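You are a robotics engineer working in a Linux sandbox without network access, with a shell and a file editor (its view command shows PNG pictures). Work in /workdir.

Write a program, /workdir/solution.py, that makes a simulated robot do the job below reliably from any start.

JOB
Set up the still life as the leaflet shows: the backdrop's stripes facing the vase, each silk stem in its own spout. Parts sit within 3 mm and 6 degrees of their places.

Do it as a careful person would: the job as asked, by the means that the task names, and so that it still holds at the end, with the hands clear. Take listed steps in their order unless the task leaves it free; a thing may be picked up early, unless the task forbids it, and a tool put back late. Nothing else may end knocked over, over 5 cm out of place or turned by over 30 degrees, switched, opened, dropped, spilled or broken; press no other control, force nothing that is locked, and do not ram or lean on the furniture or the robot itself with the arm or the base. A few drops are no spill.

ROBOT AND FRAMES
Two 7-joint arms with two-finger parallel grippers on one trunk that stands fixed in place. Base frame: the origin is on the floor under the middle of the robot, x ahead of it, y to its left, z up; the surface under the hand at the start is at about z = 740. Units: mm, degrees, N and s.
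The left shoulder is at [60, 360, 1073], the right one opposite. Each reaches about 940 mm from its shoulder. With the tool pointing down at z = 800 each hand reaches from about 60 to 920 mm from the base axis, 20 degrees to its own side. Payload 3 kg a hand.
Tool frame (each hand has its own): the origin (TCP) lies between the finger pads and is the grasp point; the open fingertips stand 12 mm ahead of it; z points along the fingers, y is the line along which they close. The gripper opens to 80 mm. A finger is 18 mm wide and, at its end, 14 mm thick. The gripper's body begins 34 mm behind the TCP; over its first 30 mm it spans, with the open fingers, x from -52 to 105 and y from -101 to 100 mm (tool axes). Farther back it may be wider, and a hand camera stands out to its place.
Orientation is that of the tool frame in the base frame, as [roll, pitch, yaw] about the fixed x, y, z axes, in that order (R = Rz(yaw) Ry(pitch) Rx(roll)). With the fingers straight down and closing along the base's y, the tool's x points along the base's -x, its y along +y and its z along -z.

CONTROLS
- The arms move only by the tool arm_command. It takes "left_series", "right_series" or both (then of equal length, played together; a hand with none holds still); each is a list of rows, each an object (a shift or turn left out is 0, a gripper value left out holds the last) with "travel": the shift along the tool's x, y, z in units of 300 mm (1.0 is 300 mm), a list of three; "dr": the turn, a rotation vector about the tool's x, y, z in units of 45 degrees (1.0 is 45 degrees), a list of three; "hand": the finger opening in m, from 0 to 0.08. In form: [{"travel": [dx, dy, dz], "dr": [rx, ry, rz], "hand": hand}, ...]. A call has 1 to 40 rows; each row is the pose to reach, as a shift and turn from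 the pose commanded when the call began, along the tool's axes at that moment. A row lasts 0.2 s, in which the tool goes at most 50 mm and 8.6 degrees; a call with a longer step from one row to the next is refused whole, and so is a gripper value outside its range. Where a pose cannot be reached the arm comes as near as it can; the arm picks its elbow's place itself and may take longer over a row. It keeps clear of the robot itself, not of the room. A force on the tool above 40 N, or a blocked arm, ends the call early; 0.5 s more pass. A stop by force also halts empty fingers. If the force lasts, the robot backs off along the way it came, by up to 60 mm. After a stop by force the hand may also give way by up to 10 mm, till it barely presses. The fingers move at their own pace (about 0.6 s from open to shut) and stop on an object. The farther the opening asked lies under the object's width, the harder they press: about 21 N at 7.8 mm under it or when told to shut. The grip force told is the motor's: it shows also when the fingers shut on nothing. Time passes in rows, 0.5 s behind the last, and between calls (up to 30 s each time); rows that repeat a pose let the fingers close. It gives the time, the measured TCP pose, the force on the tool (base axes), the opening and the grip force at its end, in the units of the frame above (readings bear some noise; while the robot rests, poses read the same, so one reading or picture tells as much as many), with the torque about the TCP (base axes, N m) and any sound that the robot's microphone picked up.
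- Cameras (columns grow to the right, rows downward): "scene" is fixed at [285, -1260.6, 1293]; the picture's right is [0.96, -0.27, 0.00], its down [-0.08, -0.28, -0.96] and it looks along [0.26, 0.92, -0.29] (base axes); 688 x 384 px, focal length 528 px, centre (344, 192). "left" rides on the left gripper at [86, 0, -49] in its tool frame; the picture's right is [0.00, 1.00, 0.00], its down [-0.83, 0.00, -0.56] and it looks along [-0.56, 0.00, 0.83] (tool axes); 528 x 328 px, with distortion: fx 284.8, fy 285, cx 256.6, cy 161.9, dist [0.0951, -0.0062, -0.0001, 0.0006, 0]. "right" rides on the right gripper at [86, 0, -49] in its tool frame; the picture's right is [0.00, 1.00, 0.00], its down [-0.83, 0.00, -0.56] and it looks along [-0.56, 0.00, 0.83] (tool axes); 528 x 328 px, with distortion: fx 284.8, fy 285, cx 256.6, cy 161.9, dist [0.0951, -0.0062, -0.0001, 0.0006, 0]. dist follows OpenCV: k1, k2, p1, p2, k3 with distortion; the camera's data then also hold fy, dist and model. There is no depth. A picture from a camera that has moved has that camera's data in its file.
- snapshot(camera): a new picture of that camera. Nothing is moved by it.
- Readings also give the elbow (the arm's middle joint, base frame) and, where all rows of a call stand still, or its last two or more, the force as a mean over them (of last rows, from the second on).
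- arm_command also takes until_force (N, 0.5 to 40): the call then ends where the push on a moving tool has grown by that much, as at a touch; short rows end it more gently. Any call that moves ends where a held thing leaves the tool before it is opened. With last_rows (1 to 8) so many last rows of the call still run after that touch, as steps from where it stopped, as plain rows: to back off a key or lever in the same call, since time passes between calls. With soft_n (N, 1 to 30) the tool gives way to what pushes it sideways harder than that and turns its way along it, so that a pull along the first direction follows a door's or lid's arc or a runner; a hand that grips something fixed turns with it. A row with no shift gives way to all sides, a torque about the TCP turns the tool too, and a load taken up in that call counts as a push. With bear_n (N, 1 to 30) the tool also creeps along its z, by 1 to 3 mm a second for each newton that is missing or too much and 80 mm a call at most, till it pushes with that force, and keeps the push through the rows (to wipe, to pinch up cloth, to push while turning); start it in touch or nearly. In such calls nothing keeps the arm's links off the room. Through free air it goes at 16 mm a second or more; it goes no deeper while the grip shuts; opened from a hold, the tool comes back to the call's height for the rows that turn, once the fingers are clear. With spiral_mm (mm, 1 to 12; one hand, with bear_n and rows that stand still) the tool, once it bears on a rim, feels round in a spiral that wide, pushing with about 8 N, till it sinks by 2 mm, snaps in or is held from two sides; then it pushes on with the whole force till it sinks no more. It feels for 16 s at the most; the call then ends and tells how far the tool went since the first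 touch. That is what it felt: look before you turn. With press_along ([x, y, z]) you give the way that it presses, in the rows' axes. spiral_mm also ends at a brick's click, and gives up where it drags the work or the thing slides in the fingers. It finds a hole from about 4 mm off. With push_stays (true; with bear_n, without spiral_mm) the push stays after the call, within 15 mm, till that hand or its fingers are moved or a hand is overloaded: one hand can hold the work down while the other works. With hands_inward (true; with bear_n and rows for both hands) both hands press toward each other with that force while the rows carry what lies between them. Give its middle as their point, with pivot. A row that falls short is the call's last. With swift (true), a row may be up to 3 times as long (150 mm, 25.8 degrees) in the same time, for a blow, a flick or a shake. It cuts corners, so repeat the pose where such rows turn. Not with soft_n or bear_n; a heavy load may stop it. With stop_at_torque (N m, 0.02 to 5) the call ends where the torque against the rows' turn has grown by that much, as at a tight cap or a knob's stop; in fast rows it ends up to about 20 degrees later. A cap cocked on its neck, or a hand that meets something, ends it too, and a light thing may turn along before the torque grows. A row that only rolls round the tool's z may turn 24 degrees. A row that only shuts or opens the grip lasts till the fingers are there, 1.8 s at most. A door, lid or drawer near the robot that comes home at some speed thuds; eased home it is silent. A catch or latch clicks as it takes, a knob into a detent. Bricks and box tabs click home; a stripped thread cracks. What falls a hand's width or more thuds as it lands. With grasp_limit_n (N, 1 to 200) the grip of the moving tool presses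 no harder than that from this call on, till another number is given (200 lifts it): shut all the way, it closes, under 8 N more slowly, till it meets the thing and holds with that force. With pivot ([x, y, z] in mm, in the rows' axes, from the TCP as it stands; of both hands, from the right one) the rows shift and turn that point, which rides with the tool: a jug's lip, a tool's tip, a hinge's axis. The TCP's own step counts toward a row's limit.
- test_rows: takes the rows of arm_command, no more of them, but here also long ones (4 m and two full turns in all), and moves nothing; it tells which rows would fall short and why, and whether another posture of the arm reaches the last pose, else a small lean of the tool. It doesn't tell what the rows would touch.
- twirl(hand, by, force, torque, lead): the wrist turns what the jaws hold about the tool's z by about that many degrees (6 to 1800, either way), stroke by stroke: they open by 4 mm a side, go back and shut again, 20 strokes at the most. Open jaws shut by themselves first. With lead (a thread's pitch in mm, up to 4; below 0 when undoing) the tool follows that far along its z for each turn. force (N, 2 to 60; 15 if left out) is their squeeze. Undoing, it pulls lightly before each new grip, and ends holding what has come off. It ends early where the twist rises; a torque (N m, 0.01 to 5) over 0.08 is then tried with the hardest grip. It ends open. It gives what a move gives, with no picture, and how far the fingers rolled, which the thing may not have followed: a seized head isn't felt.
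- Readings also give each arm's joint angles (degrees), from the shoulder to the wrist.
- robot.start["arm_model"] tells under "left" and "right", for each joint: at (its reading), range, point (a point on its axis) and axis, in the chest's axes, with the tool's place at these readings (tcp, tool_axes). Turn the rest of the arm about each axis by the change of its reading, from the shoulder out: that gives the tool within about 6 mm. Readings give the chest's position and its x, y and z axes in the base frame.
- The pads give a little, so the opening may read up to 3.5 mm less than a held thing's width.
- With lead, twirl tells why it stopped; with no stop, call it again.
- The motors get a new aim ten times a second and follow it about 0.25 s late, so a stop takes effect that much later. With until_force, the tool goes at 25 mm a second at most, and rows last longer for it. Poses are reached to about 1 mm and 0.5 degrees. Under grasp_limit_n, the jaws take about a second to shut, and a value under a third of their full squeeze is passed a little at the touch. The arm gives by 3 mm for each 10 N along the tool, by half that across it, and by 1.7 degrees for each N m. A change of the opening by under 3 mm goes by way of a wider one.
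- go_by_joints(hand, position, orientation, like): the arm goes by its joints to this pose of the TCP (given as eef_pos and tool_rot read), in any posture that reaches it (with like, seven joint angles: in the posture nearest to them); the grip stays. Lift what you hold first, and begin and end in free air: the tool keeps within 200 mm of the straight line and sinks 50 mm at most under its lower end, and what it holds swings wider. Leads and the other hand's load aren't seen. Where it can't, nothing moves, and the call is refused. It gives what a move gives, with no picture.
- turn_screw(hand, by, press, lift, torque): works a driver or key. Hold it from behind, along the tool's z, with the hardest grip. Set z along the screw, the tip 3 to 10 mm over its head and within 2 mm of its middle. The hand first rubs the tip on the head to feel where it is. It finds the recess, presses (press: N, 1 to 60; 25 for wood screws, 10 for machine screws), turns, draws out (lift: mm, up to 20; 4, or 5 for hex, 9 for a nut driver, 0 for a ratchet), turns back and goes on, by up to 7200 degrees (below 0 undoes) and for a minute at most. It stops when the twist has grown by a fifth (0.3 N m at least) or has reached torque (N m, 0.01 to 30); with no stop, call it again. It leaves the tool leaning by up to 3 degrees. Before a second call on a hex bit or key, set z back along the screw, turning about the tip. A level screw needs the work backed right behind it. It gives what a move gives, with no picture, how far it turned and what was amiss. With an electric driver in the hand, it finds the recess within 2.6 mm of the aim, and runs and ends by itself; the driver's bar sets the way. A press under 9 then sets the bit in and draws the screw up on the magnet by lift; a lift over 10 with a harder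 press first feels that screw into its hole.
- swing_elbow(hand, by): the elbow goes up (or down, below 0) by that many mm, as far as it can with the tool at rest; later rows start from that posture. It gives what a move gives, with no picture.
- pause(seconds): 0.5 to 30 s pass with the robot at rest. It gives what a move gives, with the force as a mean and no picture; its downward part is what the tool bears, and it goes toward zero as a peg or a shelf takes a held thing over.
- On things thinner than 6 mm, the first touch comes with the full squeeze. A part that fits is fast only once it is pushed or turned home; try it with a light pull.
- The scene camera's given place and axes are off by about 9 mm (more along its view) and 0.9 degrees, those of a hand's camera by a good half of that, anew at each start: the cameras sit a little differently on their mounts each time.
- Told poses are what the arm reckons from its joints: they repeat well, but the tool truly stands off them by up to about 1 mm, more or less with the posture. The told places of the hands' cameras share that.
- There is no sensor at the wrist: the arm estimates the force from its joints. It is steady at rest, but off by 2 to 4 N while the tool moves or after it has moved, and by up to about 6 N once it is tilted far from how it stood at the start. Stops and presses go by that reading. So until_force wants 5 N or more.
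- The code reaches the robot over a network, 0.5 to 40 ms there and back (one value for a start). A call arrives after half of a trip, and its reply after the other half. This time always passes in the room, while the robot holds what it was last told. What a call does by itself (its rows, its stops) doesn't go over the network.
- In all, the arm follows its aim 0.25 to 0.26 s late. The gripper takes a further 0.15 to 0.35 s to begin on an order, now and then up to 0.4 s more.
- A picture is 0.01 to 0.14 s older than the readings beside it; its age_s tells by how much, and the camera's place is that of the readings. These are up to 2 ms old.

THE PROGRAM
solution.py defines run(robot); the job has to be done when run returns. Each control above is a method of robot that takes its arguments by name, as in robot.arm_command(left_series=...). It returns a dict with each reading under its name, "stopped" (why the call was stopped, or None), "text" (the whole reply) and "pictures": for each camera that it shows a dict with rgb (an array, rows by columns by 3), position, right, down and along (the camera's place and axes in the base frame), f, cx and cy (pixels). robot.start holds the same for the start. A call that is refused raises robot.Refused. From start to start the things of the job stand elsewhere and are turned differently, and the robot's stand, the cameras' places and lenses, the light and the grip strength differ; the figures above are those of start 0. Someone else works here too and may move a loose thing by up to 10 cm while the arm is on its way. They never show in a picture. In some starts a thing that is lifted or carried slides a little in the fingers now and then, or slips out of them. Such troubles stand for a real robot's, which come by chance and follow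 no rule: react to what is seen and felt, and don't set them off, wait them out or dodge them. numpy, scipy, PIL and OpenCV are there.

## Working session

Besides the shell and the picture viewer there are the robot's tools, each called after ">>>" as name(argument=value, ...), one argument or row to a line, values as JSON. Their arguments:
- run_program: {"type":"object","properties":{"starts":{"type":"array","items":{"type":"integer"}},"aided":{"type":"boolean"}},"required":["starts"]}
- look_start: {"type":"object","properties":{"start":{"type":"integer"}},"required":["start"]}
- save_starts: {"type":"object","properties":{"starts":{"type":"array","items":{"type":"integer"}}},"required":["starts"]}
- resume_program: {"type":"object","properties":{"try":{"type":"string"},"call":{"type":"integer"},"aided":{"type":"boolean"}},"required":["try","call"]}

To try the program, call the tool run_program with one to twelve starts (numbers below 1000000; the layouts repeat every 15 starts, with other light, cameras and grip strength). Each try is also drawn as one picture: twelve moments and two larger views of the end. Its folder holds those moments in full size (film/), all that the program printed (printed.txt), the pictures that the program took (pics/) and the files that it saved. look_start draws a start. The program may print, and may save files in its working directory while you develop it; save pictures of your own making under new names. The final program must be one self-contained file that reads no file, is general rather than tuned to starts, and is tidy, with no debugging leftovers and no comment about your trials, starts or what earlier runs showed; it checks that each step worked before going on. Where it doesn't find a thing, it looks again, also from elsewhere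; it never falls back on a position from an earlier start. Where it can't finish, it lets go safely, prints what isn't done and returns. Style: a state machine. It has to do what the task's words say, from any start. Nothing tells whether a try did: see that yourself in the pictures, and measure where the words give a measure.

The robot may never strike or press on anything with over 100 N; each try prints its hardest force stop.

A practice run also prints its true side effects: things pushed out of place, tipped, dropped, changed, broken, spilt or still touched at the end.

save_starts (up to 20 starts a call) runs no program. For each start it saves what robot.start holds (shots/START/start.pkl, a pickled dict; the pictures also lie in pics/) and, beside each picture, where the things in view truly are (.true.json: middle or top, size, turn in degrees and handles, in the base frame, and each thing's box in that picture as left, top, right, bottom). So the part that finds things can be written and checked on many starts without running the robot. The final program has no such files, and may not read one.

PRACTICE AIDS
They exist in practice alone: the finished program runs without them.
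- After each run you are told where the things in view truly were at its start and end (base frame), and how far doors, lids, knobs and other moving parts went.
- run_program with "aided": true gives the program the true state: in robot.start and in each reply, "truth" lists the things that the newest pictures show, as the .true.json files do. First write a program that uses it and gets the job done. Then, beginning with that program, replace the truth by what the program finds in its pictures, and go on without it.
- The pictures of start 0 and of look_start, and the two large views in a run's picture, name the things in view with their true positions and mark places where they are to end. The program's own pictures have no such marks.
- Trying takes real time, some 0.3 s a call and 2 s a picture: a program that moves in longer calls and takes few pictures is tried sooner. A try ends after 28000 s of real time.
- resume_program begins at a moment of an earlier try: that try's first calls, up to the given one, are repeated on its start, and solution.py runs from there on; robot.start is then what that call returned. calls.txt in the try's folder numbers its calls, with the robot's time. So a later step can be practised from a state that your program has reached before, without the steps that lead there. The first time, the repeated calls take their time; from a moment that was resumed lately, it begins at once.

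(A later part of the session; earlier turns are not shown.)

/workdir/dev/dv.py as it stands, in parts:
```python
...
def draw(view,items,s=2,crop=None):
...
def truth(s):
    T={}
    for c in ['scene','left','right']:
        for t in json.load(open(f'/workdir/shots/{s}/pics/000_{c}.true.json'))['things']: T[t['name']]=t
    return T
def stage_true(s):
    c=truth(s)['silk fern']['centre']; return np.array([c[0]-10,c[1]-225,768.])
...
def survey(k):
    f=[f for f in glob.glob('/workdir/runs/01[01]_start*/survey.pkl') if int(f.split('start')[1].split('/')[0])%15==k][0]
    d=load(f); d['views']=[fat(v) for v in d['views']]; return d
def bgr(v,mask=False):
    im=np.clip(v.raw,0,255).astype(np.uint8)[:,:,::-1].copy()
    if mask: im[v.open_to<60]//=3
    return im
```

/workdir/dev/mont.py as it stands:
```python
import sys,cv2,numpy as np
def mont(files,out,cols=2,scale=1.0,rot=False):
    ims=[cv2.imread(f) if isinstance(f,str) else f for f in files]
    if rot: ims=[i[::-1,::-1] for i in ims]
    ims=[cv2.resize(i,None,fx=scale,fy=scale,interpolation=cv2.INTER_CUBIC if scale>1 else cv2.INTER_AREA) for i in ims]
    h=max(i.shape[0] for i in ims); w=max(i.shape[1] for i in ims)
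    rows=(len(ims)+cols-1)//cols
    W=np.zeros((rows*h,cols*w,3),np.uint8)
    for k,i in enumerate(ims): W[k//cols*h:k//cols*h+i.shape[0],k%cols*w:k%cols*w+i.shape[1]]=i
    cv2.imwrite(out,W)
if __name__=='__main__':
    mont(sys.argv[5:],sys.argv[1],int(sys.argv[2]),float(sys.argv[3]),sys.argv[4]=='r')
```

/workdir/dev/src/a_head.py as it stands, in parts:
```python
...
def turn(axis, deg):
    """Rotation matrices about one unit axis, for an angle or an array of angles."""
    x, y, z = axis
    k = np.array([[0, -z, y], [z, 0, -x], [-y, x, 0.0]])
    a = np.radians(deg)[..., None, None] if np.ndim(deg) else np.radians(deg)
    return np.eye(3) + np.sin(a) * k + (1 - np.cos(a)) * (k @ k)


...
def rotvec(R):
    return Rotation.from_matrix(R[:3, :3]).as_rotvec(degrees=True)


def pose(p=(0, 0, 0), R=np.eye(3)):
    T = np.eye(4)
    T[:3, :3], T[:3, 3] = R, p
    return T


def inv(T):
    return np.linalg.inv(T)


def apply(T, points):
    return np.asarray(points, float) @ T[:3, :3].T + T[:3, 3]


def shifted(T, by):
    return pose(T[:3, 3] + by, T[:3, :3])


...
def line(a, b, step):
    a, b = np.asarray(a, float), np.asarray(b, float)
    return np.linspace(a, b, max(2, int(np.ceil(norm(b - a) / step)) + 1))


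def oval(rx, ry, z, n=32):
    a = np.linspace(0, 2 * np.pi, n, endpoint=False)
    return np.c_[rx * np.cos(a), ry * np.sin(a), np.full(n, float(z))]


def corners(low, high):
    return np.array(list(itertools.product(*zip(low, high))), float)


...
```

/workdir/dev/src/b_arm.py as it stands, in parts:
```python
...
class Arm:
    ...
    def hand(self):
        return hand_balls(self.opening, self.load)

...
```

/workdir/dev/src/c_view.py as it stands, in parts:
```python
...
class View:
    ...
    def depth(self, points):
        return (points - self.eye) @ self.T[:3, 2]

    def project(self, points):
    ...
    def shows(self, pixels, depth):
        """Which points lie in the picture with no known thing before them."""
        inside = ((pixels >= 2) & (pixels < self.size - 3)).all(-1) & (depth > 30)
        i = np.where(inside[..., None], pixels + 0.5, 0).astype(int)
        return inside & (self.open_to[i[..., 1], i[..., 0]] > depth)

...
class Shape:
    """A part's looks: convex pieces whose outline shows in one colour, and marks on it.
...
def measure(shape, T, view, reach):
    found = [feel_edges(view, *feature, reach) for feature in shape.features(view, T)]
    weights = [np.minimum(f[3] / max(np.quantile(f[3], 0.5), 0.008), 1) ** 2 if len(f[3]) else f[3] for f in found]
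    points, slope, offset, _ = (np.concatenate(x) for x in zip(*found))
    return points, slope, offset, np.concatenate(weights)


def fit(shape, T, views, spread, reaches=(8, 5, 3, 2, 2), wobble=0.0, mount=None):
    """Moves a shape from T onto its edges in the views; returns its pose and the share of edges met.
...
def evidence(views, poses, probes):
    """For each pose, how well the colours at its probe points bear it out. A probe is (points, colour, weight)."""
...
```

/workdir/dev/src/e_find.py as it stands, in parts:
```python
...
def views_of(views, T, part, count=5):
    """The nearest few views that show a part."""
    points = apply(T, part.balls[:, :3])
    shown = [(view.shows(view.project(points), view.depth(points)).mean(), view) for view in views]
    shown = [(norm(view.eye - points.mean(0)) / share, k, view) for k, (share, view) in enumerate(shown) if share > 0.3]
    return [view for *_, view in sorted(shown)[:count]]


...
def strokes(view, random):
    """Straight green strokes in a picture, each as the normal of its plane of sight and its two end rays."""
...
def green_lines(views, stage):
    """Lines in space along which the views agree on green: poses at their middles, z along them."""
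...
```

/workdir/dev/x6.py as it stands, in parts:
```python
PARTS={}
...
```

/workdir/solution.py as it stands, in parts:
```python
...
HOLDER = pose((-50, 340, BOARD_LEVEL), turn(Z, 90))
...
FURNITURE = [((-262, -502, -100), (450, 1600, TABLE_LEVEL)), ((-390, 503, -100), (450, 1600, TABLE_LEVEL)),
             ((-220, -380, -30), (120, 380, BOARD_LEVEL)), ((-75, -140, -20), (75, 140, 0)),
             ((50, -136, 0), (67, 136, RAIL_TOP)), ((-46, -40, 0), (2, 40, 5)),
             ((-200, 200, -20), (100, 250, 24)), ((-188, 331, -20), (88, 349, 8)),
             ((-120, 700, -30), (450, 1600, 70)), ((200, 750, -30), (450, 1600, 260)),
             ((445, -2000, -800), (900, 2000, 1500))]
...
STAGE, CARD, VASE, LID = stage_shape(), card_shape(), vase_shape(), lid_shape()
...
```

View /tmp/a.png

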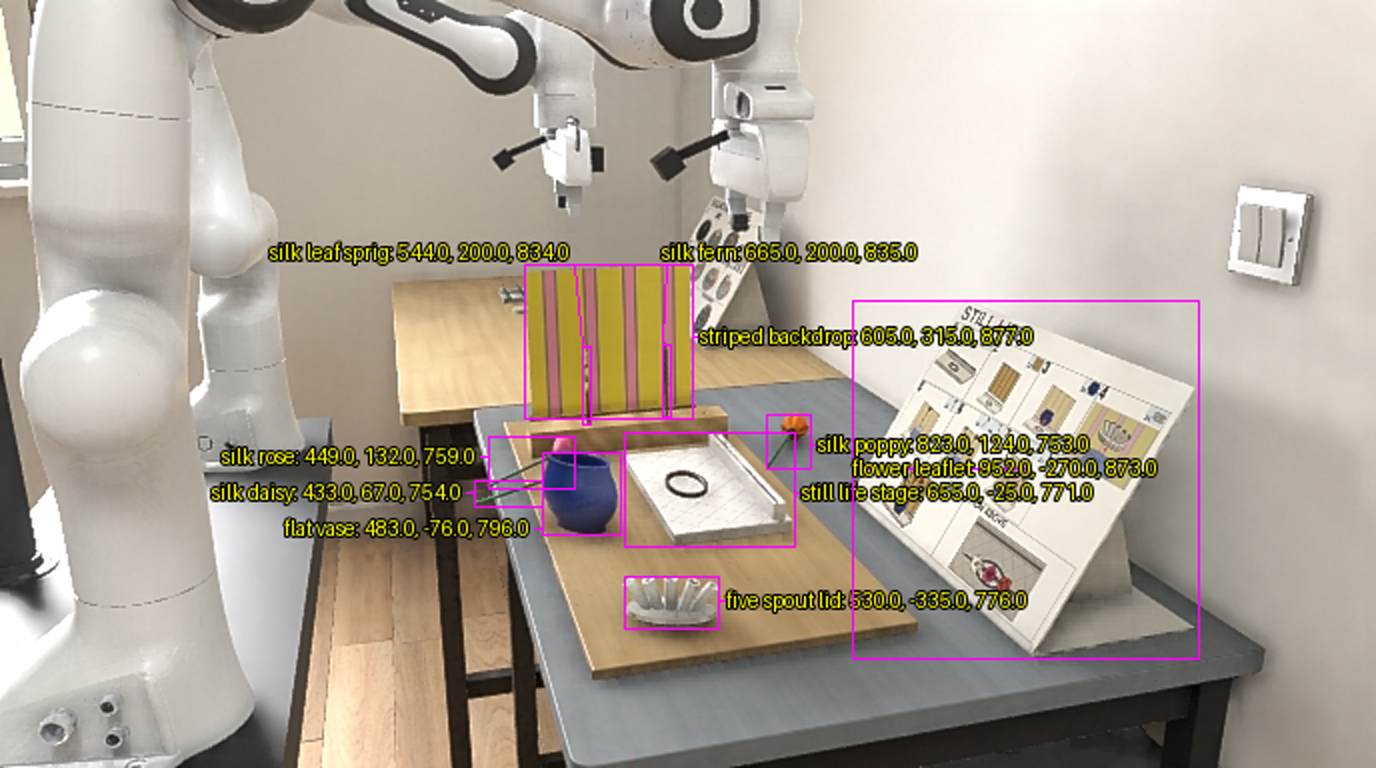

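```bash
cd /workdir/dev; cat > /tmp/a.py <<'EOF'
import sys; sys.path.insert(0,'/workdir/dev')
from dv import *
d=survey(12); vs=d['views']; S=d['stage']
L=green_lines(vs,S)
for T in L:
    r=[]
    for name in ('daisy','poppy'):
        part=PARTS[name]
        poses=[T @ pose(R=turn(X, flip)) @ pose(-s * Z) for flip in (0, 180) for s in np.arange(8, part.bare, 3)]
        w=views_of(vs, poses[len(poses) // 4], part, 8); sc=evidence(w,poses,part.probes); r.append((len(w),np.max(sc).round(2)))
    print(apply(inv(S),T[:3,3]).round(),T[:3,2],r)
ims=[]
rn=np.random.default_rng(0)
for i in range(10,16):
    v=vs[i]; im=bgr(v,True)
    for n,rays in strokes(v,rn):
        p=v.project(v.eye+rays*300).astype(int); cv2.line(im,tuple(p[0]),tuple(p[1]),(0,0,255))
    ims.append(im)
cv2.imwrite('/tmp/a.png',np.concatenate([np.concatenate(ims[i:i+2],1) for i in (0,2,4)]))
EOF
python3 /tmp/a.py
```

```text
[-147.  126.  -12.] [ 1.    0.08 -0.04] [(8, np.float64(0.75)), (8, np.float64(0.81))]
[-112.  226.   84.] [ 0.07 -0.   -1.  ] [(5, np.float64(0.84)), (5, np.float64(0.86))]
[-112.  230.   67.] [ 0.01 -0.2  -0.98] [(5, np.float64(0.71)), (5, np.float64(0.76))]
[  9. 225.  86.] [ 0.03 -0.   -1.  ] [(6, np.float64(0.79)), (6, np.float64(0.84))]
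[  9. 222.  84.] [-0.09 -0.12  0.99] [(6, np.float64(0.69)), (6, np.float64(0.73))]
[-157.  129.  -15.] [-1.   -0.07  0.03] [(8, np.float64(0.69)), (8, np.float64(0.74))]
[  9. 218.  87.] [ 0.12  0.28 -0.95] [(7, np.float64(0.53)), (7, np.float64(0.58))]
[-113.  211.  105.] [ 0.   -0.07  1.  ] [(5, np.float64(0.85)), (5, np.float64(0.61))]
[  6. 235. 106.] [-0.07  0.37 -0.93] [(5, np.float64(0.63)), (5, np.float64(0.52))]
[-114.  215.   95.] [ 0.   -0.37 -0.93] [(7, np.float64(0.59)), (5, np.float64(0.58))]
[-113.  220.   71.] [ 0.03  0.19 -0.98] [(5, np.float64(1.04)), (5, np.float64(0.81))]
[-132.  219.  125.] [ 0.07  0.04 -1.  ] [(5, np.float64(0.55)), (5, np.float64(0.51))]
[-107.  232.   82.] [-0.08 -0.2  -0.98] [(5, np.float64(0.57)), (5, np.float64(0.71))]
[ 12. 230.  77.] [ 0.17  0.6  -0.78] [(7, np.float64(0.47)), (7, np.float64(0.51))]
[ 14. 225.  67.] [0.16 0.01 0.99] [(6, np.float64(0.55)), (6, np.float64(0.6))]
[-104.  239.   97.] [0.05 0.1  0.99] [(5, np.float64(0.59)), (5, np.float64(0.62))]
[-108.  228.   99.] [ 0.13  0.5  -0.85] [(5, np.float64(0.82)), (5, np.float64(0.58))]
[-111.  226.  125.] [ 0.93 -0.14 -0.33] [(4, np.float64(0.69)), (4, np.float64(0.6))]
[-112.  238.   88.] [-0.02  0.1   0.99] [(5, np.float64(0.51)), (5, np.float64(0.54))]
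[-122.  216.  118.] [ 0.1   0.04 -0.99] [(5, np.float64(0.57)), (5, np.float64(0.62))]
[-129.  218.  130.] [ 0.4  -0.06 -0.91] [(5, np.float64(0.59)), (5, np.float64(0.67))]
[-113.  220.  116.] [-0.86  0.23  0.46] [(4, np.float64(0.57)), (4, np.float64(0.61))]
[-145.  220.  144.] [-0.86  0.23  0.45] [(3, np.float64(0.5)), (3, np.float64(0.54))]
[-114.  207.   99.] [ 0.02 -0.03 -1.  ] [(6, np.float64(0.76)), (5, np.float64(0.52))]
```

View /tmp/a.png

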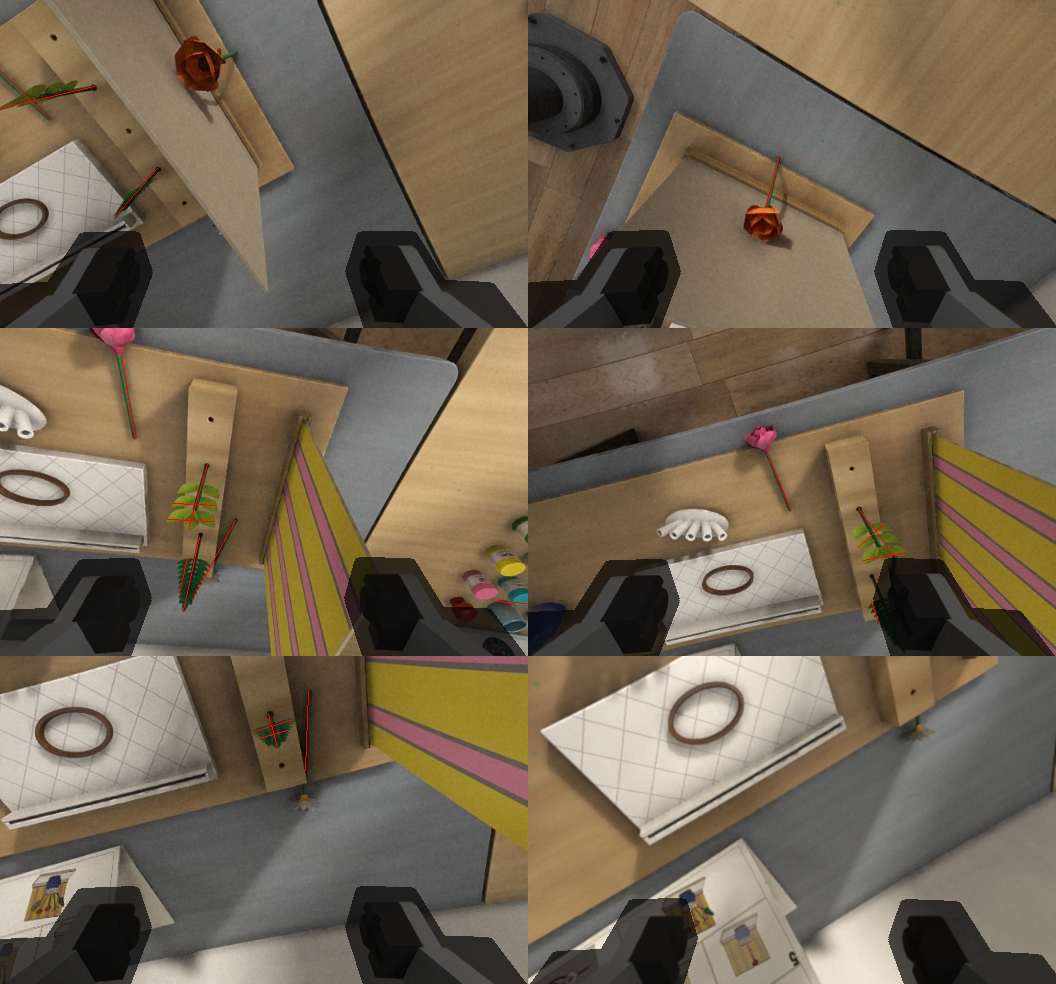

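```bash
cd /workdir/dev; python3 - <<'EOF'
s=open('src/c_view.py').read()
s=s.replace('''    points, slope, offset, _ = (np.concatenate(x) for x in zip(*found))
    return points, slope, offset, np.concatenate(weights)''','''    points, slope, offset, strength = (np.concatenate(x) for x in zip(*found))
    return points, slope, offset, np.concatenate(weights) * np.where(strength > 0.012, 1, 0.15)''')
open('src/c_view.py','w').write(s)
EOF
cat > /tmp/a.py <<'EOF'
import sys; sys.path.insert(0,'/workdir/dev')
from dv import *
rows=[]
for k in (2,4,11):
    d=survey(k); vs=d['views']; S=d['stage']; c=np.array(truth(k)['flat vase']['centre']); part=PARTS['vase']
    T=pose(c-44*Z,turn(Z,truth(k)['flat vase']['yaw']-90)); w=views_of(vs,T,part)
    T1,sh=fit(part.shape,T,w,(3,)*6); print(k,sh,(inv(T)@T1)[:3,3],rotvec(inv(T)@T1),fit(part.shape,shifted(T,(30,20,0)),w,(3,)*6)[1],[round(fit(STAGE,S,[v],(3,)*6)[1],2) for v in vs[:10]])
    rows.append(np.concatenate([draw(v,[(part.shape,T1)],3,(400,330)) for v in w[:3]],1))
    part=PARTS['backdrop']; T=S@HOLDER; w=views_of(vs,T,part,8); T1,sh=fit(part.shape,T,w,(4,)*6); print('card',len(w),sh,(inv(T)@T1)[:3,3],rotvec(inv(T)@T1))
cv2.imwrite('/tmp/a.png',np.concatenate(rows))
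EOF
python3 /tmp/a.py
```

```text
2 0.5985074626865672 [-1.06  2.39  0.6 ] [1.76 0.79 2.25] 0.2383638928067701 [0.83, 0.81, 0.91, 0.86, 0.89, 0.98, 0.98, 1.0, 0.95, 0.97]
card 4 0.7190332326283988 [-7.94 -0.03  2.8 ] [-0.48  1.89 -0.  ]
4 0.5055611729019212 [-0.33  0.9   0.01] [ 0.75 -0.68 -0.91] 0.08651399491094147 [0.77, 0.71, 0.77, 0.74, 0.74, 0.97, 0.94, 0.98, 0.94, 0.97]
card 4 0.7620396600566572 [-7.35 -3.    1.37] [-0.47  2.03 -0.26]
11 0.512218963831867 [3.63 1.67 1.16] [ 0.41 -1.78 -2.91] 0.10060189165950129 [0.89, 0.84, 0.96, 0.92, 0.96, 0.98, 0.99, 0.99, 0.94, 0.99]
card 4 0.7204610951008645 [-7.03  1.38  2.03] [-0.27  2.01  0.05]
```

View /tmp/a.png

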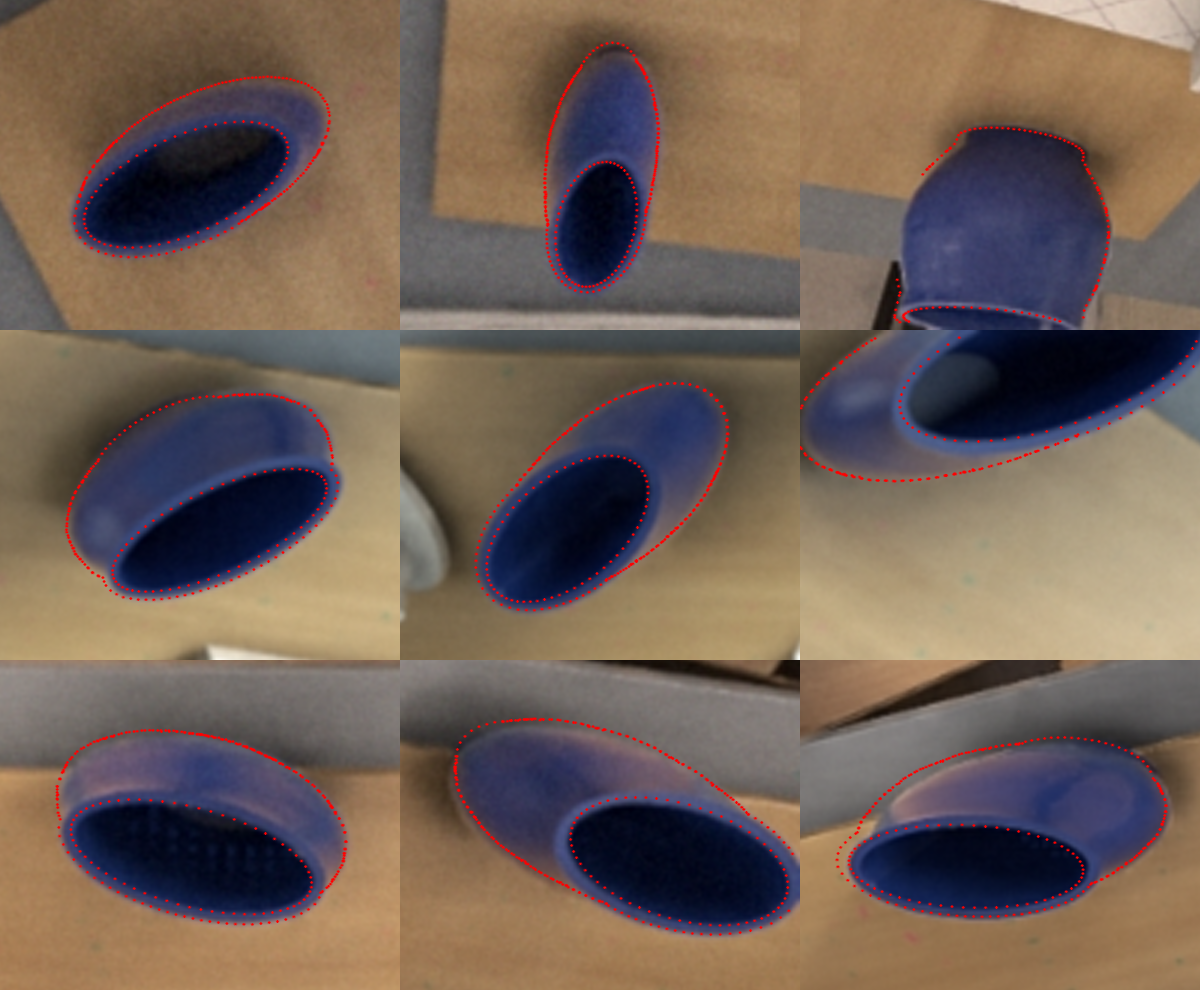

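```bash
cd /workdir/dev; cat > /tmp/a.py <<'EOF'
import sys; sys.path.insert(0,'/workdir/dev')
from dv import *
RIM=Shape([],'',PARTS['vase'].shape.marks)
for k in (0,2,4,7,11,13):
    d=survey(k); vs=d['views']; S=d['stage']; c=np.array(truth(k)['flat vase']['centre']); part=PARTS['vase']
    T=pose(c-44*Z,turn(Z,truth(k)['flat vase']['yaw']-90)); out=[]
    for i,v in enumerate(vs):
        p=apply(T,oval(18,41,88,12))
        if not v.shows(v.project(p),v.depth(p)).all(): continue
        T1,sh=fit(RIM,T,[v],(4,4,0,0,0,0)); out.append(f"{i}{v.hand[0]}:{(T1-T)[:2,3].round(1)} {sh:.1f}")
    print(k,(S[:3,3]-stage_true(k)).round(1),*out)
    w=views_of(vs,T,part)
    for col in ('blue','dark','rim'):
        sh=RIM if col=='rim' else Shape(part.shape.pieces,col,part.shape.marks,3)
        T1,s=fit(sh,T,w,(3,)*6); print('    ',col,round(s,2),apply(inv(T)@T1,88*Z)-88*Z,rotvec(inv(T)@T1))
EOF
python3 /tmp/a.py
```

```text
0 [0.1 0.1 0.5] 2r:[-0.2 -0.6] 0.8 9l:[-0.9 -0.6] 0.8 13l:[ 0.2 -2.8] 0.8 16r:[0.8 0.1] 0.8 17r:[ 1.4 -1. ] 0.7
     blue 0.63 [-0.26  0.95  1.21] [0.82 0.72 1.86]
     dark 0.56 [-0.4   0.5   0.29] [-1.12 -1.22  2.35]
     rim 0.93 [-0.23  0.43  0.43] [-0.96 -1.43  1.98]
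2 [0.  0.2 0.2] 14r:[ 1.6 -0.5] 0.7 15r:[2.9 1. ] 0.6
     blue 0.6 [ 0.2  -0.29  0.55] [1.76 0.79 2.25]
     dark 0.44 [ 0.57 -1.35 -0.72] [2.44 2.11 2.43]
     rim 0.67 [-0.15 -1.33  1.02] [ 0.76 -0.16 -1.37]
4 [-0.8  0.1 -0.3] 17r:[-0.4  0.5] 0.5 18r:[-0.2 -1.2] 0.8
     blue 0.51 [-1.39 -0.25 -0.01] [ 0.75 -0.68 -0.91]
     dark 0.47 [-2.36 -2.47 -0.83] [ 1.29 -0.33 -5.53]
     rim 0.71 [-1.4  -0.35 -0.01] [ 0.78 -0.02 -0.77]
7 [-0.1  0.7 -0.4] 1r:[-0.9  0.4] 1.0 4r:[-0.9 -0.2] 1.0 9l:[0.1 0.3] 1.0 17r:[-0.   1.4] 1.0 18r:[-0.   0.1] 1.0
     blue 0.63 [0.02 0.71 0.1 ] [ 0.22  0.26 -0.01]
     dark 0.57 [0.   0.78 0.13] [ 0.36  0.99 -0.13]
     rim 0.82 [0.07 0.6  0.09] [0.21 0.03 0.27]
11 [-0.   0.9  0.3] 13l:[ 0.6 -0.1] 0.8 17r:[0.9 1.7] 0.6 18r:[-0.  -1.4] 0.7
     blue 0.51 [0.88 1.12 1.11] [ 0.41 -1.78 -2.91]
     dark 0.5 [0.18 0.02 0.74] [1.39 2.12 1.39]
     rim 0.82 [0.1  0.72 1.56] [ 1.99 -0.3   0.28]
13 [0.  0.2 0.1] 16r:[ 2.  -0.9] 0.6 17r:[ 2.7 -0.7] 0.9
     blue 0.73 [-1.53 -1.78  0.2 ] [ 0.66 -0.72 -1.14]
     dark 0.51 [-1.7  -2.19 -0.45] [ 1.26 -1.25 -1.93]
     rim 0.77 [-1.52 -1.52  0.19] [ 1.05 -1.12 -0.88]
```

```bash
cd /workdir/dev; cat > /tmp/a.py <<'EOF'
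import sys; sys.path.insert(0,'/workdir/dev')
from dv import *
ims=[]
for k in (4,12):
  d=survey(k); vs=d['views']; S=d['stage']
  for i in (10,11,12,13):
    v=vs[i]
    im=draw(v,[],1.5)
    for lo,hi in FURNITURE[6:8]:
        c=corners(lo,hi); c[:,2]=np.maximum(c[:,2],-16)
        for a,b in itertools.combinations(c,2):
            if (a!=b).sum()==1:
                p=v.project(apply(S,line(a,b,8)))
                for q in p: cv2.circle(im,tuple(np.round(((q+.5)*1.5-.5)).astype(int)),1,(0,0,255),-1)
    if i!=10 or 1: ims.append(im)
cv2.imwrite('/tmp/a.png',np.concatenate([np.concatenate([ims[0],ims[1]],1),np.concatenate([ims[2],ims[7]],1)]))
EOF
python3 /tmp/a.py
```

```text
(no output)
```

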